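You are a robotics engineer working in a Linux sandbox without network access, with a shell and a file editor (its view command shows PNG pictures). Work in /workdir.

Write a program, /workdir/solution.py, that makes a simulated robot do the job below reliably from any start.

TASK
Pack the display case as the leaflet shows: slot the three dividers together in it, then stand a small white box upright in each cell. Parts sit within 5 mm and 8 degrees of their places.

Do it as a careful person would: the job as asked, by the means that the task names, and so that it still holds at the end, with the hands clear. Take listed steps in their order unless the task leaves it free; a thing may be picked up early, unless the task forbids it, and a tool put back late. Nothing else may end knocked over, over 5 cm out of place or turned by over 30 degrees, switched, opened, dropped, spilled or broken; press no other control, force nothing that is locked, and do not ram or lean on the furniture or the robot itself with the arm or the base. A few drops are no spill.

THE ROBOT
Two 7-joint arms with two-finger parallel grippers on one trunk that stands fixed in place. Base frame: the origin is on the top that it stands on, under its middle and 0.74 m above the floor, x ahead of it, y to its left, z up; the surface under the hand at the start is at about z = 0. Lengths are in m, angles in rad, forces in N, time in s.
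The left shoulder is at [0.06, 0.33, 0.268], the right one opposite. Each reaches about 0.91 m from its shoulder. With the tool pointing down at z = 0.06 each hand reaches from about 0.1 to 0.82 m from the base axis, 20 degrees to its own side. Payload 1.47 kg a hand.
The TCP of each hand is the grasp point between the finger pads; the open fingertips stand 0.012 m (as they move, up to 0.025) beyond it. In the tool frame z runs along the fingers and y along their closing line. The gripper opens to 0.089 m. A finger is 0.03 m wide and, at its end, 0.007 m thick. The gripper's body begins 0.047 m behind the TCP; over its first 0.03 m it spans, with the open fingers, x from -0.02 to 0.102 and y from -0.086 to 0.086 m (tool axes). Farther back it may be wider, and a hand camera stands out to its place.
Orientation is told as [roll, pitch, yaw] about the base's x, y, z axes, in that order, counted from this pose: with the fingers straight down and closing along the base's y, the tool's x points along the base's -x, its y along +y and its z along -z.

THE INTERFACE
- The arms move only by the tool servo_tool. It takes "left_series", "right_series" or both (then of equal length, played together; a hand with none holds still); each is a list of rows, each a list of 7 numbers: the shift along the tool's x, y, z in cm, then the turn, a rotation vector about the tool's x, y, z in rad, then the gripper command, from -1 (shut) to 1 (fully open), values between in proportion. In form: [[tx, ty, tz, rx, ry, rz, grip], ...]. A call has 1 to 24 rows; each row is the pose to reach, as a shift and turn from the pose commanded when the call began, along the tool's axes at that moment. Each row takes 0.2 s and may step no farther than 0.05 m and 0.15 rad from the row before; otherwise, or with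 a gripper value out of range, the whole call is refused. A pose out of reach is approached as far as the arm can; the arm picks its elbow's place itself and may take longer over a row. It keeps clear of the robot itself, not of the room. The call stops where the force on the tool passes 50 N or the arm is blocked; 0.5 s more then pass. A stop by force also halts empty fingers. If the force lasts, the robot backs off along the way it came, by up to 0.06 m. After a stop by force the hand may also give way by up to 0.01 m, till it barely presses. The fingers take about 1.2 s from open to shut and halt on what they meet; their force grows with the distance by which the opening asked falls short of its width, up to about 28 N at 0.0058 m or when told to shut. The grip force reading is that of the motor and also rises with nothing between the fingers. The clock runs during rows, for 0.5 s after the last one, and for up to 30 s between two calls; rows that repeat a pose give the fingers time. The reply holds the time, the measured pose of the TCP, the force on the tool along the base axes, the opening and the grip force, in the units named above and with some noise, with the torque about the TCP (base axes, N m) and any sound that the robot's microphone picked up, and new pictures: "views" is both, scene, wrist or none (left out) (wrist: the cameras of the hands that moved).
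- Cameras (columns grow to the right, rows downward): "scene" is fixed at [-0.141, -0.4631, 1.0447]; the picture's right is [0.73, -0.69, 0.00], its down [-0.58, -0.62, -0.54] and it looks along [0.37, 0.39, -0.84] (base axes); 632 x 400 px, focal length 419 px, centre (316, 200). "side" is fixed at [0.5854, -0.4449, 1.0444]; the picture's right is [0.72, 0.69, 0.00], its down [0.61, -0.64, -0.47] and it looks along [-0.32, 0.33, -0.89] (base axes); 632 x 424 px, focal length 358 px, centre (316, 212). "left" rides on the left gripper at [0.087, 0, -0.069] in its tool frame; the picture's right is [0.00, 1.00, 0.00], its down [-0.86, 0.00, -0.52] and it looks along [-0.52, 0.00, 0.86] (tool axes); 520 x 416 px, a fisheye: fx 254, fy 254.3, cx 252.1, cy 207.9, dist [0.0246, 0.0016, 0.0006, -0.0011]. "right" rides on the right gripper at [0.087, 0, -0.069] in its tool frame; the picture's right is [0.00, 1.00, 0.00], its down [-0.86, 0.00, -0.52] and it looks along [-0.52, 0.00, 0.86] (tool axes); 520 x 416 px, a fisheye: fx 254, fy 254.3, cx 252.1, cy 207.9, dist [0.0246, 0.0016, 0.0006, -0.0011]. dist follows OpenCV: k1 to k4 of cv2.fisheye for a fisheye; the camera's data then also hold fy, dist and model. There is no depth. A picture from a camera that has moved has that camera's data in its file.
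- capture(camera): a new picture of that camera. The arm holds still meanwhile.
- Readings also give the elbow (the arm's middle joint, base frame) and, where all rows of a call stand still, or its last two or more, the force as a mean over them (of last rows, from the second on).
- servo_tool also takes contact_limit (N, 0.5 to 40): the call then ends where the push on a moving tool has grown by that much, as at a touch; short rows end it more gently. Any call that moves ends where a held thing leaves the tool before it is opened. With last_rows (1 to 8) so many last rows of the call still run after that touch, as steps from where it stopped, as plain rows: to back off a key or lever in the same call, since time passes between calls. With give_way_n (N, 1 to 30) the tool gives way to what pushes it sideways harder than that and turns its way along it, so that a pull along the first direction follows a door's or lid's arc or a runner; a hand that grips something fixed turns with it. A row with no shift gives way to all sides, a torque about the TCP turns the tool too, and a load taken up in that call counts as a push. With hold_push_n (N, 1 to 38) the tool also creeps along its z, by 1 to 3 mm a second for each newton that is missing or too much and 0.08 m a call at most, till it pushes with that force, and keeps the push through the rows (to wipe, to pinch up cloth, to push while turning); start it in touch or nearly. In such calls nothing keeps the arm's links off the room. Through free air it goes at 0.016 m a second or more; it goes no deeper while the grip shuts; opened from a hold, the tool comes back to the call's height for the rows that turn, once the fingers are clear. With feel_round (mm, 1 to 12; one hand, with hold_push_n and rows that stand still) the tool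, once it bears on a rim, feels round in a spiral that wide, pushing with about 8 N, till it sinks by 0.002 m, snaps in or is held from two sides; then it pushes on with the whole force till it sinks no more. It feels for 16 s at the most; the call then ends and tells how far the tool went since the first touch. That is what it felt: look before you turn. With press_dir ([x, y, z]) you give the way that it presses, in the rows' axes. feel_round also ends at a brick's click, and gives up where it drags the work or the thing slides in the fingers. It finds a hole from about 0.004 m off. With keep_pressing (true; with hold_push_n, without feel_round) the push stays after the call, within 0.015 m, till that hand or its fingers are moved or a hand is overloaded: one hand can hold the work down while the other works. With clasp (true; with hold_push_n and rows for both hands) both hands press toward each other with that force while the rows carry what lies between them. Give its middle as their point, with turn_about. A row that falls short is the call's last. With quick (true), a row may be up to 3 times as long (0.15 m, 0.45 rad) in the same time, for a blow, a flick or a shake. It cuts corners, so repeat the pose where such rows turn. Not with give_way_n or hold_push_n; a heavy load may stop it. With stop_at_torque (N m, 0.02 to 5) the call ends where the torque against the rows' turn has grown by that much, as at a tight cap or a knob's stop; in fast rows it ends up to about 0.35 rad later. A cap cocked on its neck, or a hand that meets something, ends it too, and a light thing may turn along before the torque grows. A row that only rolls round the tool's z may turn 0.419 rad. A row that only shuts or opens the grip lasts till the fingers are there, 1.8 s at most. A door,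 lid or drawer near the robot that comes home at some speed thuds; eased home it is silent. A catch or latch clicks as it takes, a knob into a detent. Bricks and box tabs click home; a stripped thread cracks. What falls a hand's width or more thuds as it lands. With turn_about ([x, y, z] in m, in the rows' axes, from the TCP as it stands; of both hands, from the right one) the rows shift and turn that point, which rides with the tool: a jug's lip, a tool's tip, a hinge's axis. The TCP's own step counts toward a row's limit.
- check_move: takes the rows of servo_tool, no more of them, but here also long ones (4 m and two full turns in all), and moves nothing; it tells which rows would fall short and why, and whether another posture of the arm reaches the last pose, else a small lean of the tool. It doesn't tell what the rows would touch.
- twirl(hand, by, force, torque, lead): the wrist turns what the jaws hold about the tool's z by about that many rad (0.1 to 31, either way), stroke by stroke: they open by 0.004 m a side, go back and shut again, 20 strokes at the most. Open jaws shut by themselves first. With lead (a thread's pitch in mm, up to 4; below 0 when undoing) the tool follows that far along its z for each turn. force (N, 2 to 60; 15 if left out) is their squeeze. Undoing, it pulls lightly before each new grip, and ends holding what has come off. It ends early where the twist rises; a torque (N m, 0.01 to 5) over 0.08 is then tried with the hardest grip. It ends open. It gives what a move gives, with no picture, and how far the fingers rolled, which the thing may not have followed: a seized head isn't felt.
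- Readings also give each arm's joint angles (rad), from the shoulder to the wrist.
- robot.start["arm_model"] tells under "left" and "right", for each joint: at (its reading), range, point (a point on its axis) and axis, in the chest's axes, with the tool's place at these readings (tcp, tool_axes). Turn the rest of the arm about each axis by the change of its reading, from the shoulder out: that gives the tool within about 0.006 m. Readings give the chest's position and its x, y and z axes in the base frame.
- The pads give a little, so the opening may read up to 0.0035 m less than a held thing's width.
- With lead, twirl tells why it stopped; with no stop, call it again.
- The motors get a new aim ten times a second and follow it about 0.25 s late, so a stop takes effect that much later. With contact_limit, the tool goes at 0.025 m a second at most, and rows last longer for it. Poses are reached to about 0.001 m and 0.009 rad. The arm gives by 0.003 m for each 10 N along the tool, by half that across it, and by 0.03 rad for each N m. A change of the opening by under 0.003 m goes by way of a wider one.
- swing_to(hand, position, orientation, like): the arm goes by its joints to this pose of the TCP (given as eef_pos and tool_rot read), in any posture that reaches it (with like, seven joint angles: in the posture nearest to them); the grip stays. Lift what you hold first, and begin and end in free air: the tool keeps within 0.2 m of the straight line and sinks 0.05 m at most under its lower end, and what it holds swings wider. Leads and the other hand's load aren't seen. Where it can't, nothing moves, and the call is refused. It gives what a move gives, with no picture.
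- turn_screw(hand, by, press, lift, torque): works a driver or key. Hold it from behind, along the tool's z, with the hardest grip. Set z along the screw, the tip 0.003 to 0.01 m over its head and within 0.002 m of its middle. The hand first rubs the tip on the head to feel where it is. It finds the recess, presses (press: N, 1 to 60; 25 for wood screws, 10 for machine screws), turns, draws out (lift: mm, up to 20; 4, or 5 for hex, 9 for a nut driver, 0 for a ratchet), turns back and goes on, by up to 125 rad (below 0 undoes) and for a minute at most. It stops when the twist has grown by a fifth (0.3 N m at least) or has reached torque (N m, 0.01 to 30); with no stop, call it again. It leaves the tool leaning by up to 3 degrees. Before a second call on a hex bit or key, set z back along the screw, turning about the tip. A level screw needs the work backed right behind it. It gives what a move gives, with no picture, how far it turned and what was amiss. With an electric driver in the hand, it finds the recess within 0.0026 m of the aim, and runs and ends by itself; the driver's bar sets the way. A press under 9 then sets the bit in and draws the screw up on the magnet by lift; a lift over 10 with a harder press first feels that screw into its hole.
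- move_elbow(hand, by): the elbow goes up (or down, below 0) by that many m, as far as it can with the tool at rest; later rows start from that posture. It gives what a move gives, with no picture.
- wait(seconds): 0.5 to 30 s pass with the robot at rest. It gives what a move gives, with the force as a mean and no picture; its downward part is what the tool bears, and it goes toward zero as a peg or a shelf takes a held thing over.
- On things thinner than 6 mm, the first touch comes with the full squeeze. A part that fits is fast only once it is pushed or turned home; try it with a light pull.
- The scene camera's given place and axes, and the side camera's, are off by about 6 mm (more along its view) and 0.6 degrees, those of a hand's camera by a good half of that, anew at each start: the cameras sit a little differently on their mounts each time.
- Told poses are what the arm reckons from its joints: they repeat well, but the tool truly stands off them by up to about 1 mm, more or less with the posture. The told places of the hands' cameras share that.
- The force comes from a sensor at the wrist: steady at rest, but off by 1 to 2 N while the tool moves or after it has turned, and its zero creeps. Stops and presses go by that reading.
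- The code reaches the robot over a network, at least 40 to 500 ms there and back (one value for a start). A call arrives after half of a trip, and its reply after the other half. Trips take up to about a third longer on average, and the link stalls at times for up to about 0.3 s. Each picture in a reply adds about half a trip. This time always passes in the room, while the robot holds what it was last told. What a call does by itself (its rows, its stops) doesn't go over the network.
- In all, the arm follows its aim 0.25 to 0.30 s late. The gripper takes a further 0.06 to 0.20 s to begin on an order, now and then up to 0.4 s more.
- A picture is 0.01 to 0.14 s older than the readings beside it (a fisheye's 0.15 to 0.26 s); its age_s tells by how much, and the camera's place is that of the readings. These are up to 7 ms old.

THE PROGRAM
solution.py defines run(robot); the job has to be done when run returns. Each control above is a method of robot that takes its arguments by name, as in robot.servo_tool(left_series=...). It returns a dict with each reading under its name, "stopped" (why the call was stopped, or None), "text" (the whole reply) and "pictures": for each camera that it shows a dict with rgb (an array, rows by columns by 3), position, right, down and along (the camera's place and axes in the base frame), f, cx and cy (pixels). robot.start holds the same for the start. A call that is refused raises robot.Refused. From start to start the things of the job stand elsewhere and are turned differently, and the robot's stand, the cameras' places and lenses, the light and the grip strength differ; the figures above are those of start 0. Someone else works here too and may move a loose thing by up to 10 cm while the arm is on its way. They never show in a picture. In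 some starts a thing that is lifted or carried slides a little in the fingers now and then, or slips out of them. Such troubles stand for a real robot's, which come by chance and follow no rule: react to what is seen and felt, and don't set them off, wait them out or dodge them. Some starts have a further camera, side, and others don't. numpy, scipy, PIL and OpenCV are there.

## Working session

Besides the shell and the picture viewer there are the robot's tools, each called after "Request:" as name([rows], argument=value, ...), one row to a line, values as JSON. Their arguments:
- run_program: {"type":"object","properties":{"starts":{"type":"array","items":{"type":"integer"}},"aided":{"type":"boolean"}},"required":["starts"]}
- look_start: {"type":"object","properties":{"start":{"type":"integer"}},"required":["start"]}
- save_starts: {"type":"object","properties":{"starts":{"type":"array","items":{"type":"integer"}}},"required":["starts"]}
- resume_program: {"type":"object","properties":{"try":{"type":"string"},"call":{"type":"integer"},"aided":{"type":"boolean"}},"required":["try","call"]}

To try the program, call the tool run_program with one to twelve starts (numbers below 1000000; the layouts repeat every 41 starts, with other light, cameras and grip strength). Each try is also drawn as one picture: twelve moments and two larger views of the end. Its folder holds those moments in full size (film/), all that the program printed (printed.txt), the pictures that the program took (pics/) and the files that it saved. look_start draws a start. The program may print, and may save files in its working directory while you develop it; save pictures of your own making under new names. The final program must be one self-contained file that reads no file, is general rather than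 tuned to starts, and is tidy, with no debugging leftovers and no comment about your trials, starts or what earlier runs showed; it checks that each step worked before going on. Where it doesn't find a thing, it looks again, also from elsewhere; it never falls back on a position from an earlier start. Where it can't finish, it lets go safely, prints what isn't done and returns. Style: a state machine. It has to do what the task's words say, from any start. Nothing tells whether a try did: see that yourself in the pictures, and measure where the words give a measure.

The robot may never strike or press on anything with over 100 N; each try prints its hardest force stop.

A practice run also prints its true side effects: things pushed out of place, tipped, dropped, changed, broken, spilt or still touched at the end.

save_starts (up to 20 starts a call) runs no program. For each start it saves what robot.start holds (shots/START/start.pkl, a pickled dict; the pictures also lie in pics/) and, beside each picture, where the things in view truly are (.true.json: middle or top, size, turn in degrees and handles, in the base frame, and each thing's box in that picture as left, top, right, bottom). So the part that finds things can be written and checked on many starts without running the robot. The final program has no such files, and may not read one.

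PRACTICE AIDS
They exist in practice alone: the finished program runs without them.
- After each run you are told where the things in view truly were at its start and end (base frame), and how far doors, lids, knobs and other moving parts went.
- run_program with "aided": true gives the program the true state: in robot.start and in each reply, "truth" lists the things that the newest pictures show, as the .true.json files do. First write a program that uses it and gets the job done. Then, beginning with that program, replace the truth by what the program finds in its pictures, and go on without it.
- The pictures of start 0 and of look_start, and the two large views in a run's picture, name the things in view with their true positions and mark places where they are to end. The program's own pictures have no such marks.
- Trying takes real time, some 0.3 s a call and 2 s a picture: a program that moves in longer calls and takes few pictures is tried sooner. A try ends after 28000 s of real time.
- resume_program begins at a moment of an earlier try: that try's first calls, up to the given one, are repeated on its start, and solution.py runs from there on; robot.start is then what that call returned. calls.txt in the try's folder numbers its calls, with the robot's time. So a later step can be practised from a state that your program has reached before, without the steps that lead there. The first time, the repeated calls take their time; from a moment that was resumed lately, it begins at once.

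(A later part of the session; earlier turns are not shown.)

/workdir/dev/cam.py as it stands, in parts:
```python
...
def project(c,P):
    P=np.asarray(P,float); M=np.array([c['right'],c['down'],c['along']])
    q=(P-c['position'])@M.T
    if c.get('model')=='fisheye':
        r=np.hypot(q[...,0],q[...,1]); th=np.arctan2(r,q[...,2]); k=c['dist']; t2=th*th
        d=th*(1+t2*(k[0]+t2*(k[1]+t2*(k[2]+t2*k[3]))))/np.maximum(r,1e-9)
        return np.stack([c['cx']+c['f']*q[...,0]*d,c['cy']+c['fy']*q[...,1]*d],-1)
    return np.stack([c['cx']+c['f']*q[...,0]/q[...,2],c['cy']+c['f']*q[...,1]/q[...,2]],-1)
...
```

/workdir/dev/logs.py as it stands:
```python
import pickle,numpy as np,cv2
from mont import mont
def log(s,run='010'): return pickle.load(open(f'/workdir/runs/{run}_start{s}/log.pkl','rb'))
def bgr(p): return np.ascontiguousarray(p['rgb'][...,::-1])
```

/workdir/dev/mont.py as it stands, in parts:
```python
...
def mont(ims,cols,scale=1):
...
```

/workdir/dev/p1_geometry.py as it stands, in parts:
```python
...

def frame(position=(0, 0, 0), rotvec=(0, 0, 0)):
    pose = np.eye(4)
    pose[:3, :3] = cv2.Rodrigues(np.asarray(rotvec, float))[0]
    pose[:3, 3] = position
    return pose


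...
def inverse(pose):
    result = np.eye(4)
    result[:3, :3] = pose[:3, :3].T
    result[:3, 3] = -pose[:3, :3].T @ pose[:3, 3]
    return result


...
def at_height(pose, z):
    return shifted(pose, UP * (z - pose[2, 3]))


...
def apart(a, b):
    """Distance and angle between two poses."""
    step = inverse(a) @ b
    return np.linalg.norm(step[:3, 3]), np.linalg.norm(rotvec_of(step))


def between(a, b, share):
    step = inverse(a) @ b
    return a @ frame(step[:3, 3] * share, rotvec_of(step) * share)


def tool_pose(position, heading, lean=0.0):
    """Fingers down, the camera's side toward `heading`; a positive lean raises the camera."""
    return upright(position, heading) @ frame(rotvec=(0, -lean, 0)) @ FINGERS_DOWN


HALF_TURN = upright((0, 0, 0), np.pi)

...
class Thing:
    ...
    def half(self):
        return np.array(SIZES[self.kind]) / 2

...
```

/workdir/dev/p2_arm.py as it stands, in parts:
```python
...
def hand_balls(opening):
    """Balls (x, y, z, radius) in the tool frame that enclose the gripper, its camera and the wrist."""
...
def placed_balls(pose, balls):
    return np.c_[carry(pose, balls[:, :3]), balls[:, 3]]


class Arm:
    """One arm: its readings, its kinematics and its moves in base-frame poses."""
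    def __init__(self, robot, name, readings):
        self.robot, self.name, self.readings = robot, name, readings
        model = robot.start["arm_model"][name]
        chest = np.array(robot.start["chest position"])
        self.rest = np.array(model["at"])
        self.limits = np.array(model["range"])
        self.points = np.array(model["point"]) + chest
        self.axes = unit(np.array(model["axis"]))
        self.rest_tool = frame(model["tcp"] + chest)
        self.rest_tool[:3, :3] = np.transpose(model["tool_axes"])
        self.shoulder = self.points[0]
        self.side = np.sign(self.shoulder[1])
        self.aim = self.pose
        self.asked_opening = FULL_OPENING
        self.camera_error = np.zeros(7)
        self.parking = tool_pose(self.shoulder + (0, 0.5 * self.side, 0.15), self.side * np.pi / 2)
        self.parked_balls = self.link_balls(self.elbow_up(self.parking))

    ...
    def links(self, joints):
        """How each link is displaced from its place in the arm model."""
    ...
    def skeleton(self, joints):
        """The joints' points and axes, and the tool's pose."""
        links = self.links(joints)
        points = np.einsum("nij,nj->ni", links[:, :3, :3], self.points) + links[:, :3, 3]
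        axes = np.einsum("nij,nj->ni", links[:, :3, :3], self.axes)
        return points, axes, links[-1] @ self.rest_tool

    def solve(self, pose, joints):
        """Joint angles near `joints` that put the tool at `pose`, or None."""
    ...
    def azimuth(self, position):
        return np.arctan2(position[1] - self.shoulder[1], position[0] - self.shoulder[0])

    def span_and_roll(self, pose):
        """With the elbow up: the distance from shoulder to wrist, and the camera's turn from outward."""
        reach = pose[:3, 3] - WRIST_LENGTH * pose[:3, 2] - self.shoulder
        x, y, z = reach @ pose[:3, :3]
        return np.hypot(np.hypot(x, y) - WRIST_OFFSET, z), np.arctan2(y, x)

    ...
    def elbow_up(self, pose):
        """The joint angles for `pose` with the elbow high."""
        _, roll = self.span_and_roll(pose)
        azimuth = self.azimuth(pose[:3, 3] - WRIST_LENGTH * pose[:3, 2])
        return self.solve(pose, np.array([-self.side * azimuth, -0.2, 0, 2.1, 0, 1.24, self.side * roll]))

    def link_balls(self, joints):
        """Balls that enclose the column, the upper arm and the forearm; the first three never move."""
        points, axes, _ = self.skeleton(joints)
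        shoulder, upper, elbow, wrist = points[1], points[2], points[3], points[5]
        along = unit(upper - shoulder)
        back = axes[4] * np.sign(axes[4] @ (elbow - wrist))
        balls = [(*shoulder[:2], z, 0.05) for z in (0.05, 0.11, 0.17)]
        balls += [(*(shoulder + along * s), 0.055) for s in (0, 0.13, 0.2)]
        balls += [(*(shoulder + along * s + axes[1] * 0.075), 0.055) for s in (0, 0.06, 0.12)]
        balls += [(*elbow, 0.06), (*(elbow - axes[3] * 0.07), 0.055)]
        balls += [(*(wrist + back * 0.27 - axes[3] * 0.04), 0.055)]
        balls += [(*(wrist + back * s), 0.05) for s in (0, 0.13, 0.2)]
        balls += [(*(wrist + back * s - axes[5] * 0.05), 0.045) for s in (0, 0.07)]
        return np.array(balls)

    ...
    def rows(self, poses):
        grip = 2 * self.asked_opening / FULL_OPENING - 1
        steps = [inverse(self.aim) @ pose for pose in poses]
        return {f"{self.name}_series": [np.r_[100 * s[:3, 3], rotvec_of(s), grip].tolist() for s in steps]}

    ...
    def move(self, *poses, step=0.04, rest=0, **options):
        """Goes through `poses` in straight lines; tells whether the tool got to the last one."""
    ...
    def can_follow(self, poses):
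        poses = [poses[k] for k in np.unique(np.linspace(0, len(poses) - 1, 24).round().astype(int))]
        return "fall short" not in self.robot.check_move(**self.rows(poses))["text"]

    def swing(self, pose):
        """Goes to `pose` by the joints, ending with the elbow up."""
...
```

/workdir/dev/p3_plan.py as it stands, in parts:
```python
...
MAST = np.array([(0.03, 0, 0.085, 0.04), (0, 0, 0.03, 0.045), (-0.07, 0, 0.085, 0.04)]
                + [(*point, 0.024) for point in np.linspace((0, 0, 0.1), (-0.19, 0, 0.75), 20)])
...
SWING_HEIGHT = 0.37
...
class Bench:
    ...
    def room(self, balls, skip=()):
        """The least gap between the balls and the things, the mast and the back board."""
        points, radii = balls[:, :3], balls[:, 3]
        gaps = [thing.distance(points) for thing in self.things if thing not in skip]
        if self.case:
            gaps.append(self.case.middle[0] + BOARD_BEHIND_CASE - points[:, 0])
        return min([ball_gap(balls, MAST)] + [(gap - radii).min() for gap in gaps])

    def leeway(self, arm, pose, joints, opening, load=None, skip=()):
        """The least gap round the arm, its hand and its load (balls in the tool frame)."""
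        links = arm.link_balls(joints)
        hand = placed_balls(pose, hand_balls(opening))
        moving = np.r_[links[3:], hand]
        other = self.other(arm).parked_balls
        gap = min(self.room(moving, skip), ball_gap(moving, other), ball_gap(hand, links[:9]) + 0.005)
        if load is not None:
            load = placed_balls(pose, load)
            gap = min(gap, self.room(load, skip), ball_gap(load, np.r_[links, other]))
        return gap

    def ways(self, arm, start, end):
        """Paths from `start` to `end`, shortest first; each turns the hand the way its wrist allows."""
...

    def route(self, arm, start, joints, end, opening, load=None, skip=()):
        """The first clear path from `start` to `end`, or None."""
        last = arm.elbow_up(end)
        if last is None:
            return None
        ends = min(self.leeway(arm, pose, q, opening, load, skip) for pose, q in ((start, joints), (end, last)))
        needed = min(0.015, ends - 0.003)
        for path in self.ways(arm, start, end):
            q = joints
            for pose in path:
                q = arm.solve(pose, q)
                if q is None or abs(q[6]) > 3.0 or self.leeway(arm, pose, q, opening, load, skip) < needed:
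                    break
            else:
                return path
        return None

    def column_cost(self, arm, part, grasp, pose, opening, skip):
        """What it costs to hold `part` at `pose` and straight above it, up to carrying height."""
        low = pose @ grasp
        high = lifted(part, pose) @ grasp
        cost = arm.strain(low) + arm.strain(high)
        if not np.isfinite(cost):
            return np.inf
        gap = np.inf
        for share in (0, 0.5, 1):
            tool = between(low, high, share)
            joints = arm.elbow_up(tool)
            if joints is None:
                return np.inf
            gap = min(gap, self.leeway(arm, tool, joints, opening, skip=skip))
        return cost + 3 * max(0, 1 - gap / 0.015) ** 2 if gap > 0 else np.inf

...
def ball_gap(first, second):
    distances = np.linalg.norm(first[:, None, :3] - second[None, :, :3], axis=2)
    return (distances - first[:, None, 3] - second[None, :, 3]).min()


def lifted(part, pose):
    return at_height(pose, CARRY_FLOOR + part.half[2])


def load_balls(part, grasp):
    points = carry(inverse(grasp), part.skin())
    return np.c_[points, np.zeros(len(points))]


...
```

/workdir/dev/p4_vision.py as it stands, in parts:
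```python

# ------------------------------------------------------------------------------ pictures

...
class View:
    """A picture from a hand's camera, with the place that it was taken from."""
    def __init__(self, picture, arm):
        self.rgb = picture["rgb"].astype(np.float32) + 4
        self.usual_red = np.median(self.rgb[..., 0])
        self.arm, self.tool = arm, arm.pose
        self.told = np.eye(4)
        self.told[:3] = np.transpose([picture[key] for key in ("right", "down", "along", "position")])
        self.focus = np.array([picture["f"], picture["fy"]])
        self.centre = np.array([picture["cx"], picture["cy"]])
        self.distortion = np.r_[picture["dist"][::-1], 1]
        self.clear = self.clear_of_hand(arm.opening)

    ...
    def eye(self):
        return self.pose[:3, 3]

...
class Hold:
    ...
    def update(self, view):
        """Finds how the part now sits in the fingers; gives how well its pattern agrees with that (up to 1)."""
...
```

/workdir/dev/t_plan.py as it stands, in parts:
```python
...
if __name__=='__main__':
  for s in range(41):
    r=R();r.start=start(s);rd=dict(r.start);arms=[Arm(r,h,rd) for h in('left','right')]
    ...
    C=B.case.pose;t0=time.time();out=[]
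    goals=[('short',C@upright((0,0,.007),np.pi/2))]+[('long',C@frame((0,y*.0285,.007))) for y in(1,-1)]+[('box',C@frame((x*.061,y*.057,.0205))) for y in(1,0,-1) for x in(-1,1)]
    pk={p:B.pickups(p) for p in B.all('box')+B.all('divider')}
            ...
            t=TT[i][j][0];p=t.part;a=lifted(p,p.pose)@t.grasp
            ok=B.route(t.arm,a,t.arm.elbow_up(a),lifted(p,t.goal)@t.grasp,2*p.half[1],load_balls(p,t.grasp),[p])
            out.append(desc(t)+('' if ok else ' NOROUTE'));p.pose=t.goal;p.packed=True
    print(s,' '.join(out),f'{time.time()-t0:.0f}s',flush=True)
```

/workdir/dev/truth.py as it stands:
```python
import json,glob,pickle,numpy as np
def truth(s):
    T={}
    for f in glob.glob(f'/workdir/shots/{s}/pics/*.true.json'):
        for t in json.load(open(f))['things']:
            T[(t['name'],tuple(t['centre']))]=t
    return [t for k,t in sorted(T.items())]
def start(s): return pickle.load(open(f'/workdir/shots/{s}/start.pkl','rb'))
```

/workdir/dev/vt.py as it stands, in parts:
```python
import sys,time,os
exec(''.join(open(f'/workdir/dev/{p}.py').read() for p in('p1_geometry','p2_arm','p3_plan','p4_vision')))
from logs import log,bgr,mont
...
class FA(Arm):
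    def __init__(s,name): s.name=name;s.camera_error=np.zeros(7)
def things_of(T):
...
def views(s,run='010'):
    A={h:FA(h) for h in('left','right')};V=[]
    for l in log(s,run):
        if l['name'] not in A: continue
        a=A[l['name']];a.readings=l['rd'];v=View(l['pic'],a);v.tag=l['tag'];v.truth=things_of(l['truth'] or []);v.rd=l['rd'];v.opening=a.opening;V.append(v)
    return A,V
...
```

```bash
cd /workdir/dev; python - <<'E'
s=open('p4_vision.py').read()
s=s.replace('''        self.arm, self.tool = arm, arm.pose
        self.told = np.eye(4)
        self.told[:3] = np.transpose([picture[key] for key in ("right", "down", "along", "position")])
''','''        self.arm, self.told = arm, camera_pose(picture)
        self.tool = self.told @ inverse(arm.camera_mount)
''')
open('p4_vision.py','w').write(s)
s=open('p1_geometry.py').read()
s=s.replace('''HALF_TURN = upright''','''def camera_pose(picture):
    return np.r_[np.transpose([picture[key] for key in ("right", "down", "along", "position")]), [(0, 0, 0, 1)]]


HALF_TURN = upright''')
open('p1_geometry.py','w').write(s)
s=open('p2_arm.py').read()
s=s.replace('''        self.camera_error = np.zeros(7)
''','''        self.camera_mount = inverse(self.pose) @ camera_pose(robot.start["pictures"][name])
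        self.camera_error = np.zeros(7)     # shift, turn and relative error of the focal length
''')
s=s.replace('''        poses = [poses[k] for k in np.unique(np.linspace(0, len(poses) - 1, 24).round().astype(int))]
''','''        if len(poses) > 24:
            poses = poses[:2] + [poses[round(k)] for k in np.linspace(2, len(poses) - 2, 21)] + poses[-1:]
''')
s+='''
    def look(self):
        """A picture from the hand's camera, once the arm has come to rest."""
        self.readings.update(self.robot.wait(seconds=0.8))
        return View(self.robot.capture(camera=self.name)["pictures"][self.name], self)
'''
open('p2_arm.py','w').write(s)

s=open('p3_plan.py').read()
a=s.index('    def route(');b=s.index('    def column_cost')
s=s[:a]+'''    def routes(self, arm, start, joints, end, opening, load=None, skip=()):
        """The clear paths from `start` to `end`."""
        last = arm.elbow_up(end)
        if last is None:
            return
        at_start, at_end = (self.leeway(arm, pose, q, opening, load, skip) for pose, q in ((start, joints), (end, last)))
        needed = min(0.015, at_start - 0.003, at_end - 0.003)
        for path in self.ways(arm, start, end) if at_end > 0 else ():
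            q = joints
            for pose in path:
                q = arm.solve(pose, q)
                if q is None or abs(q[6]) > 3.0 or self.leeway(arm, pose, q, opening, load, skip) < needed:
                    break
            else:
                yield path

'''+s[b:]
open('p3_plan.py','w').write(s)
s=open('vt.py').read()
s=s.replace("s.camera_error=np.zeros(7)","s.camera_error=np.zeros(7);s.camera_mount=None").replace("a.readings=l['rd'];","a.readings=l['rd'];a.camera_mount=l.get('mount',inverse(a.pose)@camera_pose(l['pic']));")
open('vt.py','w').write(s)
E
cat > /tmp/a.py <<'E'
import sys;sys.path.insert(0,'/workdir/dev')
from vt import *
from truth import start
class R: pass
r=R();r.start=start(0);rd=dict(r.start);arms=[Arm(r,h,rd) for h in('left','right')]
print(arms[0].camera_mount[:3,3]*1e3, r.start['pictures']['left']['position'].tolist(),r.start['pictures']['left']['along'].tolist())
Q=[[ 0.386,-1.407,0.037,2.566,0.049,1.984,0.258],[0.895,0.038,0.663,1.904,-0.026,1.204,-2.286],[1.499,0.529,-0.234,1.342,-0.049,1.272,1.499],[0.447,-1.361,0.07,2.595,-0.01,1.885,1.339],[-0.037,-0.246,1.52,1.946,0.262,1.223,-1.581],[-0.648,-0.833,1.508,1.752,0.831,1.499,-0.913],[0.984,0.316,0.393,1.684,-0.349,1.087,1.239],[0.96,0.316,0.407,1.691,-0.332,1.07,1.134],[0.302,-1.408,0.086,2.601,-0.002,1.885,0.911],[0.894,0.492,0.489,1.408,-0.209,1.098,-0.112]]
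for q in Q:
  for a,o in(arms,arms[::-1]):
    q=np.array(q);P=a.skeleton(q)[2];L=a.link_balls(q);H=placed_balls(P,hand_balls(.07));M=np.r_[L[3:],H]
    print(a.name[0],P[:3,3],'mast',round(ball_gap(M,MAST),3),'other',round(ball_gap(M,o.parked_balls),3),'self',round(ball_gap(H,L[:9]),3),np.array(a.span_and_roll(P)),end='   ')
  print()
E
python /tmp/a.py; grep -B1 -A2 "travel failed" ../runs/010_start{8,22,0}/out.txt | cut -c1-170
```

```text
[ 86.16   0.07 -70.07] [0.4514, 0.3165, 0.3266] [0.519, 0.0006, -0.8548]
l [0.13 0.29 0.33] mast 0.248 other 0.497 self 0.018 [0.31 0.43]   r [ 0.13 -0.29  0.33] mast 0.193 other 0.481 self 0.018 [ 0.31 -0.43]   
l [ 0.07 -0.16  0.26] mast 0.075 other 0.068 self 0.357 [ 0.48 -2.31]   r [0.07 0.16 0.26] mast 0.076 other 0.068 self 0.303 [0.48 2.31]   
l [ 0.24 -0.26  0.23] mast 0.096 other -0.01 self 0.409 [0.58 1.47]   r [0.24 0.26 0.23] mast 0.154 other 0.057 self 0.409 [ 0.58 -1.47]   
l [0.15 0.28 0.32] mast 0.241 other 0.5 self 0.015 [0.3  1.31]   r [ 0.15 -0.28  0.32] mast 0.194 other 0.483 self 0.015 [ 0.3  -1.31]   
l [ 0.05 -0.14  0.26] mast 0.029 other 0.062 self 0.346 [ 0.46 -1.38]   r [0.05 0.14 0.26] mast 0.074 other 0.062 self 0.268 [0.46 1.38]   
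l [ 0.19 -0.17  0.25] mast -0.024 other 0.019 self 0.357 [ 0.49 -0.35]   r [0.19 0.17 0.25] mast 0.031 other 0.074 self 0.287 [0.49 0.35]   
l [ 0.24 -0.22  0.23] mast 0.171 other 0.021 self 0.387 [0.52 1.01]   r [0.24 0.22 0.23] mast 0.196 other 0.085 self 0.387 [ 0.52 -1.01]   
l [ 0.24 -0.22  0.23] mast 0.175 other 0.02 self 0.387 [0.52 0.92]   r [0.24 0.22 0.23] mast 0.196 other 0.087 self 0.387 [ 0.52 -0.92]   
l [0.15 0.29 0.32] mast 0.229 other 0.511 self 0.018 [0.3  0.91]   r [ 0.15 -0.29  0.32] mast 0.193 other 0.479 self 0.018 [ 0.3  -0.91]   
l [ 0.25 -0.29  0.26] mast 0.178 other 0.006 self 0.405 [ 0.57 -0.23]   r [0.25 0.29 0.26] mast 0.185 other 0.071 self 0.405 [0.57 0.23]   
../runs/010_start8/out.txt-swing True
../runs/010_start8/out.txt:   travel failed None [ 0.984  0.316  0.393  1.684 -0.349  1.087  1.239]
../runs/010_start8/out.txt:   travel failed None [ 0.96   0.316  0.407  1.691 -0.332  1.07   1.134]
../runs/010_start8/out.txt:   travel failed None [ 0.96   0.316  0.405  1.691 -0.332  1.07   1.134]
../runs/010_start8/out.txt:   travel failed None [ 0.302 -1.408  0.086  2.601 -0.002  1.885  0.911]
../runs/010_start8/out.txt-90 l grip [0.2735 0.5718 0.0904] F [0. 0. 0.] w 0.0027 25.3 | [0.274 0.572 0.052] -88 0 inhand [ 0.4  0.4 38.4]  
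../runs/010_start8/out.txt-94 l lift [0.2729 0.572  0.2222] F [ 0.3  0.2 -0.3] w 0.0027 25.4 | [0.273 0.572 0.184] -88 1 inhand [-0.2  0.1 38.2]  
--
../runs/010_start8/out.txt-384 r lift [ 0.621  -0.1214  0.2576] F [ 0.  -0.3 -1.7] w 0.049 25.9 | [ 0.624 -0.121  0.196] 8 0 inhand [-9.  -0.1 61. ]  
../runs/010_start8/out.txt:   travel failed None [ 0.894  0.492  0.489  1.408 -0.209  1.098 -0.112]
../runs/010_start8/out.txt-389 r carry [0.2493 0.2892 0.2573] F [ 0.  -0.3 -1. ] w 0.049 26.2 | [0.249 0.292 0.196] 86 0 inhand [-9.5 -0.5 60.6]  
../runs/010_start8/out.txt-393 r over [0.2497 0.2889 0.2575] F [-0.1 -0.2 -1. ] w 0.049 26.4 | [0.25  0.292 0.196] 86 0 inhand [-9.1  0.1 60.9]  
--
../runs/010_start22/out.txt-338 r up [0.1853 0.1601 0.2552] F [ 0.2 -0.2 -0.3] w 0.0513 0.0 | [0.185 0.161 0.061] -90 0 inhand [  0.9  -0.3 194.2]  
../runs/010_start22/out.txt:   travel failed None [ 0.38  -1.412  0.035  2.571  0.045  1.977  0.253]
../runs/010_start22/out.txt:   travel failed None [-0.037 -0.246  1.52   1.946  0.262  1.223 -1.581]
../runs/010_start22/out.txt-370 l blocked [ 0.049  -0.1438  0.2576] F [-0.1 -0.1 -0.2] w 0.0699 0.0 | [ 0.043 -0.158  0.058] -170 0 inhand [  8.3 -13.8 199.5]  
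../runs/010_start22/out.txt-372 l grip [ 0.0491 -0.1438  0.2575] F [ 0.  -0.1 -0.3] w 0.0 22.3 | [ 0.043 -0.158  0.058] -170 0 inhand [  8.4 -13.8 199.4]  
--
../runs/010_start0/out.txt-342 r up [0.179  0.1608 0.2554] F [-0.1  0.2 -0.4] w 0.0512 0.0 | [0.178 0.16  0.061] -90 0 inhand [ -0.8  -1.  194.4]  
../runs/010_start0/out.txt:   travel failed None [ 0.386 -1.407  0.037  2.566  0.049  1.984  0.258]
../runs/010_start0/out.txt:   travel failed None [ 0.895  0.038  0.663  1.904 -0.026  1.204 -2.286]
../runs/010_start0/out.txt-371 l blocked [ 0.0713 -0.1552  0.2629] F [ 0.   0.2 -0.1] w 0.07 0.1 | [ 0.057 -0.206  0.058] 139 0 inhand [-21.7 -47.4 205.1]  
../runs/010_start0/out.txt-373 l grip [ 0.0713 -0.1552  0.2628] F [ 0.   0.4 -0.1] w 0.0 18.3 | [ 0.057 -0.206  0.058] 139 0 inhand [-21.7 -47.4 205. ]  
```

```bash
cd /workdir/dev; cat > probe.py <<'E'

import pickle
def run(robot):
    rd=dict(robot.start);arms=[Arm(robot,h,rd) for h in('left','right')];out=[];rng=np.random.default_rng(0)
    for a in arms: a.move(at_height(a.aim,SWING_HEIGHT))
    for a in sorted(arms,key=lambda a:-abs(a.pose[1,3])): a.swing(a.parking)
    for a in arms:
        for own in(0,1):
            for roll in(-2,-1,0,1,2):
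                p=np.array([.33,a.side*(.3 if own else -.1),.3]);h=a.azimuth(p)+roll
                if not a.swing(tool_pose(p+(0,0,.07),h)): print('no swing');continue
                for k in range(60):
                    if own: az=rng.uniform(-1.4,1.4);r=rng.uniform(.09,.2);q=a.shoulder[:2]+r*np.array([np.cos(az),np.sin(az)])
                    else: q=(rng.uniform(.03,.3),-a.side*rng.uniform(0,.36))
                    P=tool_pose((*q,rng.choice([.11,.26])),a.azimuth(q)+roll+rng.uniform(-.5,.5),rng.choice([0,0,.2,-.2,.4]))
                    out.append((a.name,own,a.aim,a.joints,P,robot.check_move(**a.rows([P]))['text']))
        a.swing(a.parking)
    pickle.dump(out,open('probe.pkl','wb'))
E
cat p1_geometry.py p2_arm.py p3_plan.py probe.py > ../solution.py
```

```text
(no output)
```

Request:
run_program(starts=[0], aided=true)

```text
start 0: the program ran to its end; ended at 145 s after 1226 calls; force stops 0; side effects: none; picture: runs/011_start0/film.png
truly, at the start (base frame, m): short divider middle [0.191, 0.439, 0.052], turned -96.0 degrees; long divider middle [0.252, 0.433, 0.052], turned -96.0 degrees; long divider middle [0.314, 0.427, 0.052], turned -96.0 degrees; small white box middle [0.408, 0.034, 0.058], turned 77.0 degrees; small white box middle [0.057, -0.206, 0.058], turned 139.0 degrees; small white box middle [0.195, -0.149, 0.058], turned -129.0 degrees; small white box middle [0.331, -0.174, 0.058], turned -156.0 degrees; small white box middle [0.4, 0.186, 0.058], turned -96.0 degrees; small white box middle [0.564, -0.308, 0.058], turned -113.0 degrees; leaflet middle [0.581, 0.136, 0.133], turned -90.0 degrees; marker pen middle [0.57, -0.47, 0.009], turned -25.0 degrees; divider stand middle [0.252, 0.433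, 0.015], turned -96.0 degrees; masking tape middle [0.57, 0.67, 0.013], turned -90.0 degrees; display case middle [0.235, 0.1, 0.04], turned -90.0 degrees
truly, at the end (base frame, m): short divider middle [0.191, 0.439, 0.052], turned -96.0 degrees; long divider middle [0.252, 0.433, 0.052], turned -96.0 degrees; long divider middle [0.314, 0.427, 0.052], turned -96.0 degrees; small white box middle [0.408, 0.034, 0.058], turned 77.0 degrees; small white box middle [0.057, -0.206, 0.058], turned 139.0 degrees; small white box middle [0.195, -0.149, 0.058], turned -129.0 degrees; small white box middle [0.331, -0.174, 0.058], turned -156.0 degrees; small white box middle [0.4, 0.186, 0.058], turned -96.0 degrees; small white box middle [0.564, -0.308, 0.058], turned -113.0 degrees
```

```bash
cd /workdir/dev; cat > t_probe.py <<'E'
from vt import *
from truth import start
import pickle,re,collections
class R: pass
r=R();r.start=start(0);rd=dict(r.start);arms={h:Arm(r,h,rd) for h in('left','right')}
D=pickle.load(open('../runs/011_start0/probe.pkl','rb'))
rows=[]
for h,own,S0,q0,P,t in D:
    a=arms[h];o=arms['left' if h=='right' else 'right']
    m=re.search(r'row 1: ([^;]*); short by ([\d.]+) m',t);why=m.group(1) if m else 'ok'
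    if m: P=between(S0,P,max(0,1-float(m.group(2))/apart(S0,P)[0]))
    q=a.elbow_up(P)
    if q is None: continue
    rows.append((h,own,why,P,q))
pickle.dump(rows,open('/tmp/rows.pkl','wb'))
G=collections.defaultdict(list)
for h,own,why,P,q in rows:
    a=arms[h];o=arms['left' if h=='right' else 'right'];L=a.link_balls(q);H=placed_balls(P,hand_balls(.089));M=np.r_[L[3:],H]
    G[h,own,why,P[2,3]>.2].append((ball_gap(M,MAST),ball_gap(M,o.parked_balls[:6]),ball_gap(H,L[:9]),ball_gap(H,L[:6])))
for k,v in sorted(G.items()):
    v=np.array(v)*1e3;print(k,len(v),*[n+str(np.percentile(v[:,i],(0,10,50,90,100)).round().astype(int)) for i,n in(((2,'self'),(3,'self6')) if k[1] else((0,'mast'),(1,'other')))])
print([d[5] for d in D if 'short' not in d[5]][0])
E
python t_probe.py
```

```text
('left', 0, 'ok', np.False_) 87 mast[-29  19 112 149 178] other[ 21  60 118 196 254]
('left', 0, 'ok', np.True_) 103 mast[ -8  58 151 194 232] other[ 12  54 124 206 274]
('left', 0, 'the arm is stretched', np.False_) 1 mast[79 79 79 79 79] other[77 77 77 77 77]
('left', 0, 'the arm is stretched', np.True_) 1 mast[108 108 108 108 108] other[66 66 66 66 66]
('left', 0, 'the arm would meet the other arm', np.False_) 21 mast[ 36  73 117 133 145] other[ 9 17 42 64 73]
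('left', 0, 'the arm would meet the other arm', np.True_) 81 mast[ 79 112 141 159 173] other[ 8 32 60 73 88]
('left', 0, "the arm would meet the robot's body", np.False_) 5 mast[-33 -27 -10  -1  -1] other[105 120 143 179 190]
('left', 1, 'joint 2, 4 at its end (1 is at the shoulder)', np.False_) 7 self[-25 -12  12  35  52] self6[ 6  9 22 48 52]
('left', 1, 'joint 4, 7 at its end (1 is at the shoulder)', np.False_) 2 self[12 14 20 25 27] self6[12 14 20 25 27]
('left', 1, 'ok', np.False_) 67 self[ 2 17 46 77 96] self6[15 18 46 78 96]
('left', 1, 'ok', np.True_) 127 self[  1  13  40  79 119] self6[  1  13  42  82 119]
('left', 1, "the arm would meet the robot's body", np.False_) 56 self[-8 -5 12 23 31] self6[-8 -5 17 24 31]
('left', 1, "the arm would meet the robot's body", np.True_) 36 self[-13   8  14  20  21] self6[ 7 10 15 20 21]
('right', 0, 'ok', np.False_) 105 mast[  5  27 128 170 188] other[ 23  39 106 211 272]
('right', 0, 'ok', np.True_) 92 mast[  1  47 158 212 221] other[ 13  57 140 203 271]
('right', 0, 'the arm is stretched', np.False_) 1 mast[134 134 134 134 134] other[118 118 118 118 118]
('right', 0, 'the arm is stretched', np.True_) 4 mast[146 148 152 153 153] other[ 93  95 110 122 123]
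('right', 0, 'the arm would meet the other arm', np.False_) 24 mast[ 90 131 169 184 194] other[12 20 55 72 82]
('right', 0, 'the arm would meet the other arm', np.True_) 72 mast[144 170 186 202 215] other[13 33 61 79 86]
('right', 0, "the arm would meet the robot's body", np.False_) 2 mast[-18 -17 -14 -10  -9] other[122 126 141 156 159]
('right', 1, 'joint 2, 4 at its end (1 is at the shoulder)', np.False_) 9 self[-19 -15  10  20  44] self6[10 10 15 43 44]
('right', 1, 'joint 4 at its end (1 is at the shoulder)', np.False_) 1 self[21 21 21 21 21] self6[21 21 21 21 21]
('right', 1, 'joint 4, 7 at its end (1 is at the shoulder)', np.False_) 1 self[-9 -9 -9 -9 -9] self6[14 14 14 14 14]
('right', 1, 'ok', np.False_) 75 self[-2 22 44 69 91] self6[16 27 44 69 91]
('right', 1, 'ok', np.True_) 114 self[ -6  14  44  77 109] self6[  5  16  46  77 109]
('right', 1, "the arm would meet the robot's body", np.False_) 48 self[-14  -7  12  22  25] self6[-13  -5  17  23  29]
('right', 1, "the arm would meet the robot's body", np.True_) 51 self[-6  1 12 18 22] self6[ 1  6 12 18 22]
every row is in reach
```

```bash
cd /workdir/dev; cat > /tmp/a.py <<'E'
import sys;sys.path.insert(0,'/workdir/dev')
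from vt import *
from truth import start
import pickle
class R: pass
r=R();r.start=start(0);rd=dict(r.start);arms={h:Arm(r,h,rd) for h in('left','right')}
rows=pickle.load(open('/tmp/rows.pkl','rb'));ims={}
for h,own,why,P,q in rows:
    im=ims.setdefault((own,P[2,3]>.2,h),np.full((480,450,3),255,np.uint8))
    a=arms[h];b=a.shoulder*(1,1 if own else -1,1)
    f=lambda p:(int(225-(p[1]-b[1])*900),int(360-(p[0]-b[0])*900))
    c=(0,160,0) if why=='ok' else (0,0,255) if 'meet' in why else (255,0,0)
    cv2.circle(im,f(P[:3,3]),2,c,-1);cv2.line(im,f(P[:3,3]),f(P[:3,3]+.015*P[:3,0]),c);cv2.circle(im,f(b),45,(0,0,0));cv2.putText(im,f'{h} own{own} high{P[2,3]>.2}',(5,470),0,.5,(0,0,0))
cv2.imwrite('../v/c.png',mont([ims[k] for k in sorted(ims)],4))
E
python /tmp/a.py
```

```text
(no output)
```

View /workdir/v/c.png

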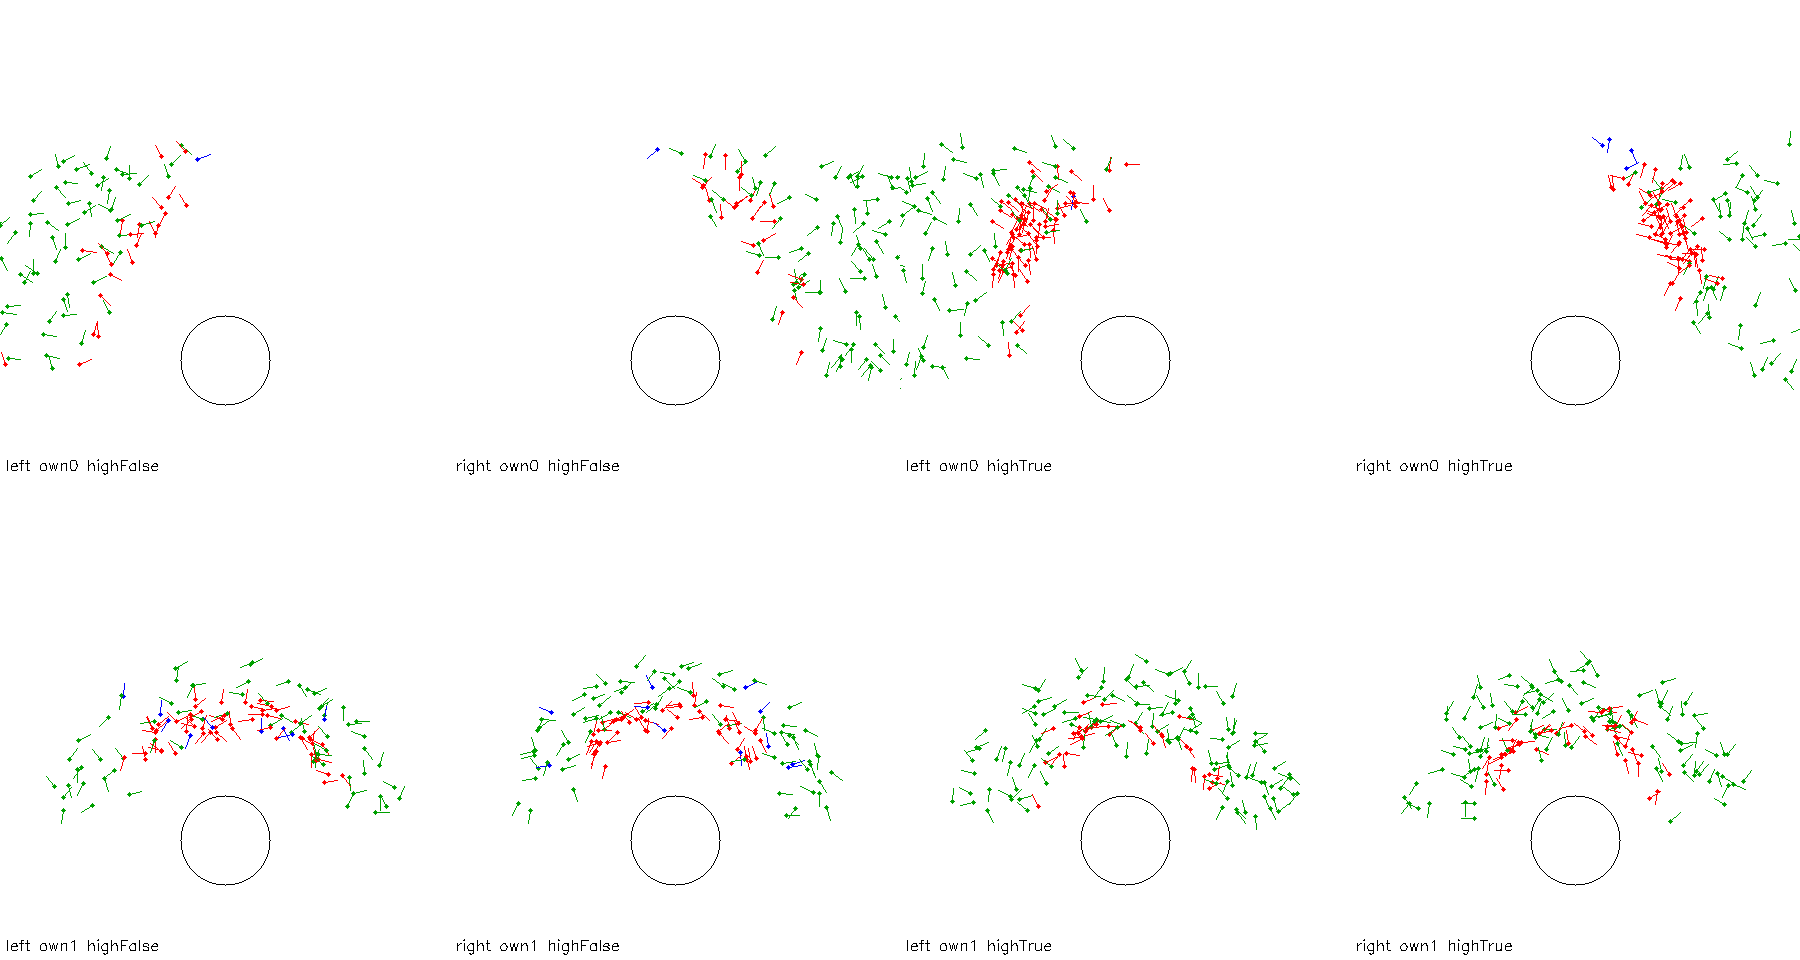

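```bash
cd /workdir/dev; cat > /tmp/a.py <<'E'
import sys;sys.path.insert(0,'/workdir/dev')
from vt import *
from truth import start
import pickle
class R: pass
r=R();r.start=start(0);rd=dict(r.start);arms={h:Arm(r,h,rd) for h in('left','right')}
rows=[x for x in pickle.load(open('/tmp/rows.pkl','rb')) if x[1]==0 and(x[2]=='ok' or 'other' in x[2])]
bad=np.array([x[2]!='ok' for x in rows]);P=np.array([x[3] for x in rows]);sg=np.array([-arms[x[0]].side for x in rows])
def gaps(p):
    H=p[:16].reshape(4,4);W=np.einsum('nij,kj->nki',P[:,:3,:3],H[:,:3])+P[:,None,:3,3]
    W=np.concatenate([W,np.einsum('nij,kj->nki',P[:,:3,:3],H[:,:3]*(1,-1,1))+P[:,None,:3,3]],1);rr=np.r_[H[:,3],H[:,3]]
    x=W[...,0]-.06;y=W[...,1]*sg[:,None]-.33;z=W[...,2]
    d1=np.hypot(np.hypot(x,y),np.maximum(z-.268,0))-.05
    d2=np.sqrt((x-p[16])**2+(y-p[17]*(z-.268))**2+np.maximum(p[19]-z,0)**2)-p[18]
    return (np.minimum(d1,d2)-rr).min(1)
p0=np.r_[.087,0,-.069,.07, 0,0,-.12,.1, 0,0,-.22,.1, 0,.04,-.03,.06, 0,.13,.06,.268]
def res(p): g=gaps(p);return np.r_[np.where(bad,g,np.minimum(g,0)),.03*(p-p0)]
o=least_squares(res,p0,loss='soft_l1',f_scale=.003);print((o.x*1e3).round().reshape(-1,4));g=gaps(o.x)*1e3;print(np.percentile(g[bad],(0,10,50,90,100)),np.percentile(g[~bad],(0,2,10)))
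print(arms['left'].parked_balls*100)
E
python /tmp/a.py
```

```text
[[  95.    6.  -84.   28.]
 [  -4.   -0. -114.   70.]
 [   4.   -2. -219.   60.]
 [   1.   73.  -61.   29.]
 [  75.   92.   44.  261.]]
[-11.58  -5.8    0.31   5.13  11.19] [-8.07  0.44 15.67]
[[ 6.02 33.01  5.    5.  ]
 [ 6.02 33.01 11.    5.  ]
 [ 6.02 33.01 17.    5.  ]
 [ 6.02 33.01 26.79  5.5 ]
 [ 6.02 34.77 39.67  5.5 ]
 [ 6.02 35.72 46.61  5.5 ]
 [-1.48 33.01 26.79  5.5 ]
 [-1.48 33.82 32.73  5.5 ]
 [-1.48 34.63 38.68  5.5 ]
 [ 6.03 42.17 55.11  6.  ]
 [13.03 42.17 55.11  5.5 ]
 [10.02 48.56 63.59  5.5 ]
 [ 6.02 75.41 66.46  5.  ]
 [ 6.02 62.48 65.08  5.  ]
 [ 6.02 55.52 64.33  5.  ]
 [11.02 75.41 66.46  4.5 ]
 [11.02 68.45 65.72  4.5 ]]
```

```bash
cd /workdir/dev; python - <<'E'
s=open('p2_arm.py').read()
s=s.replace('''        shoulder, upper, elbow, wrist = points[1]''','''        axes = -self.side * axes
        shoulder, upper, elbow, wrist = points[1]''')
open('p2_arm.py','w').write(s)
E
python t_probe.py | grep "ok\|meet"; cat > /tmp/a.py <<'E'
import sys;sys.path.insert(0,'/workdir/dev')
from vt import *
from truth import start
from cam import project
class R: pass
ims=[]
for s in range(12):
    r=R();r.start=start(s);rd=dict(r.start)
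    if 'side' not in rd['pictures']: continue
    c=rd['pictures']['side' if len(ims)%2 else 'scene'];im=bgr(c)
    for h in('left','right'):
        a=Arm(r,h,rd)
        for b in a.link_balls(a.joints):
            d=(b[:3]-c['position'])@c['along']
            if d>.1: cv2.circle(im,project(c,b[:3]).astype(int).tolist(),int(b[3]*c['f']/d),(0,0,255))
    ims.append(im)
cv2.imwrite('../v/c.png',mont(ims[:6],3))
E
python /tmp/a.py
```

```text
('left', 0, 'ok', np.False_) 87 mast[-29  21 119 182 199] other[ 21  60 118 196 254]
('left', 0, 'ok', np.True_) 103 mast[  8  69 182 212 222] other[ 12  54 124 206 274]
('left', 0, 'the arm would meet the other arm', np.False_) 21 mast[ 82 109 163 183 188] other[ 9 17 45 64 73]
('left', 0, 'the arm would meet the other arm', np.True_) 81 mast[114 160 183 202 211] other[ 8 32 61 73 88]
('left', 0, "the arm would meet the robot's body", np.False_) 5 mast[-10  -8  -1   2   3] other[105 120 143 179 190]
('left', 1, 'ok', np.False_) 67 self[-21   7  44  78  96] self6[15 18 46 78 96]
('left', 1, 'ok', np.True_) 127 self[-13  11  41  82 119] self6[  1  13  42  82 119]
('left', 1, "the arm would meet the robot's body", np.False_) 56 self[-25  -5  13  23  25] self6[-8 -5 17 24 31]
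('left', 1, "the arm would meet the robot's body", np.True_) 36 self[-31   4  14  20  21] self6[ 7 10 15 20 21]
('right', 0, 'ok', np.False_) 105 mast[  5  27 128 170 188] other[ 23  39 106 211 272]
('right', 0, 'ok', np.True_) 92 mast[  1  47 158 212 221] other[ 13  57 140 203 271]
('right', 0, 'the arm would meet the other arm', np.False_) 24 mast[ 90 131 169 184 194] other[12 20 55 72 82]
('right', 0, 'the arm would meet the other arm', np.True_) 72 mast[144 170 186 202 215] other[13 33 61 79 86]
('right', 0, "the arm would meet the robot's body", np.False_) 2 mast[-18 -17 -14 -10  -9] other[122 126 141 156 159]
('right', 1, 'ok', np.False_) 75 self[-2 22 44 69 91] self6[16 27 44 69 91]
('right', 1, 'ok', np.True_) 114 self[ -6  14  44  77 109] self6[  5  16  46  77 109]
('right', 1, "the arm would meet the robot's body", np.False_) 48 self[-14  -7  12  22  25] self6[-13  -5  17  23  29]
('right', 1, "the arm would meet the robot's body", np.True_) 51 self[-6  1 12 18 22] self6[ 1  6 12 18 22]
```

View /workdir/v/c.png

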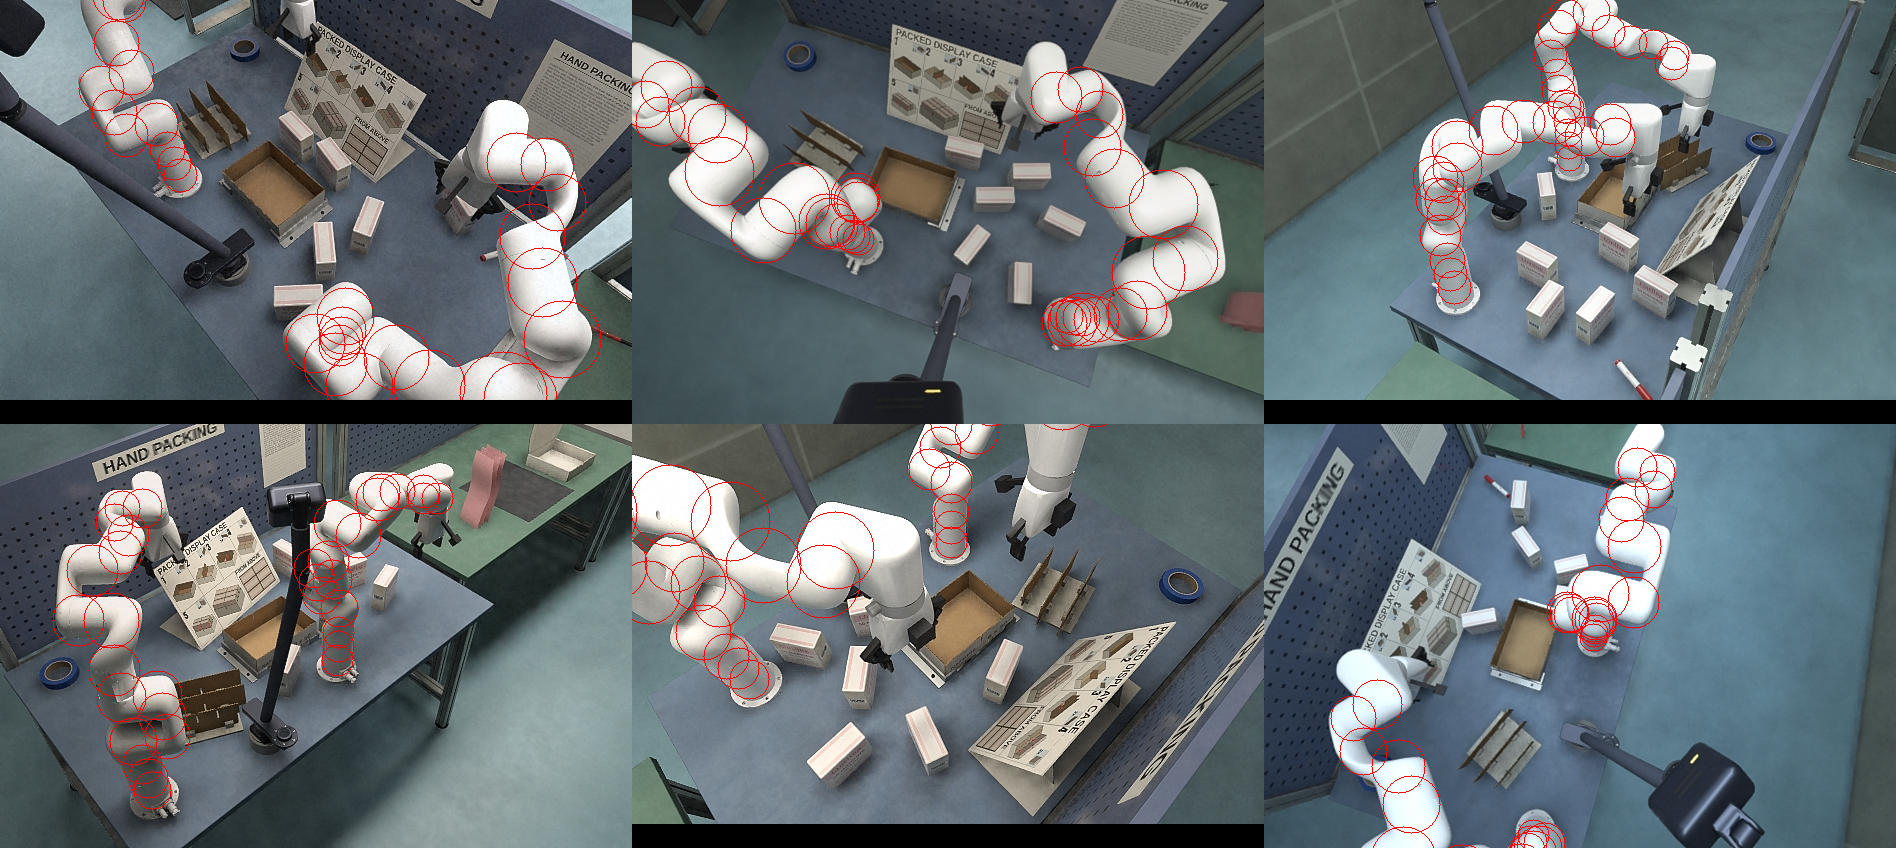

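```bash
cd /workdir/dev; sed -i 's/o.parked_balls\[:6\]/o.parked_balls/' t_probe.py; python t_probe.py | grep ", 0, " | grep "ok\|other arm" | sed 's/mast.*other/other/'; python - <<'E'
s=open('p2_arm.py').read()
s=s.replace('''        self.parking = tool_pose(self.shoulder + (0, 0.5 * self.side, 0.15), self.side * np.pi / 2)
''','''        self.parking = self.outward(2.15, 0.45, 0.42)
''')
s=s.replace('''    def span_and_roll''','''    def outward(self, angle, radius, z, lean=0.0):
        """The pose at `radius` from the arm's column, by `angle` to its own side, with the camera outside."""
        heading = self.side * angle
        return tool_pose((*(self.shoulder[:2] + radius * np.array([np.cos(heading), np.sin(heading)])), z), heading, lean)

    def span_and_roll''')
open('p2_arm.py','w').write(s)
s=open('p3_plan.py').read()
s=s.replace("gap = min(self.room(moving, skip), ball_gap(moving, other), ball_gap(hand, links[:9]) + 0.005)","gap = min(self.room(moving, skip), ball_gap(moving, other) - 0.018, ball_gap(hand, links[:6]) - 0.014)")
open('p3_plan.py','w').write(s)
s=open('t_plan.py').read()
s=s.replace("ok=B.route(t.arm,a,t.arm.elbow_up(a),lifted(p,t.goal)@t.grasp,2*p.half[1],load_balls(p,t.grasp),[p])","ok=next(B.routes(t.arm,a,t.arm.elbow_up(a),lifted(p,t.goal)@t.grasp,2*p.half[1],load_balls(p,t.grasp),[p]),None)").replace("for y in(1,0,-1)","for y in(1,-1,0)").replace("for s in range(41)","for s in range(int(sys.argv[1]),41,2)").replace("' '.join(out)","' '.join(o for o in out if o[0]=='N' or 'NOR' in o or float(o[1:4])>1.2)")
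open('t_plan.py','w').write(s)
E
export OMP_NUM_THREADS=1; (python t_plan.py 0 > /tmp/p0.txt & python t_plan.py 1 > /tmp/p1.txt; wait); sort -n /tmp/p0.txt /tmp/p1.txt | tr '\n' ';'
```

```text
('left', 0, 'ok', np.False_) 87 other[ -1  40  96 188 225]
('left', 0, 'ok', np.True_) 103 other[-13  13  96 183 230]
('left', 0, 'the arm would meet the other arm', np.False_) 21 other[-16 -12   4  17  22]
('left', 0, 'the arm would meet the other arm', np.True_) 81 other[-17  -5   4  14  23]
('right', 0, 'ok', np.False_) 105 other[  5  29  97 199 249]
('right', 0, 'ok', np.True_) 92 other[ -3  29 102 185 229]
('right', 0, 'the arm would meet the other arm', np.False_) 24 other[-17 -11   3  13  21]
('right', 0, 'the arm would meet the other arm', np.True_) 72 other[-19  -2   5  15  20]
0  10s;1  10s;2  10s;3  10s;4  12s;5  13s;6 l2.0/l0.4 r3.3/l0.4/o-25 10s;7  12s;8  11s;9  11s;10  11s;11  10s;12  10s;13 l1.6/l0.4 12s;14  10s;15 r1.3/l-0.2 13s;16  13s;17  10s;18  13s;19  10s;20  12s;21  12s;22  9s;23  11s;24  10s;25  12s;26  11s;27 r2.8/l0.4/o-25 11s;28  10s;29 r2.6/l0.4/o-25 11s;30  11s;31  12s;32  12s;33  10s;34  10s;35  11s;36  11s;37  11s;38 l1.4 12s;39  8s;40  10s;
```

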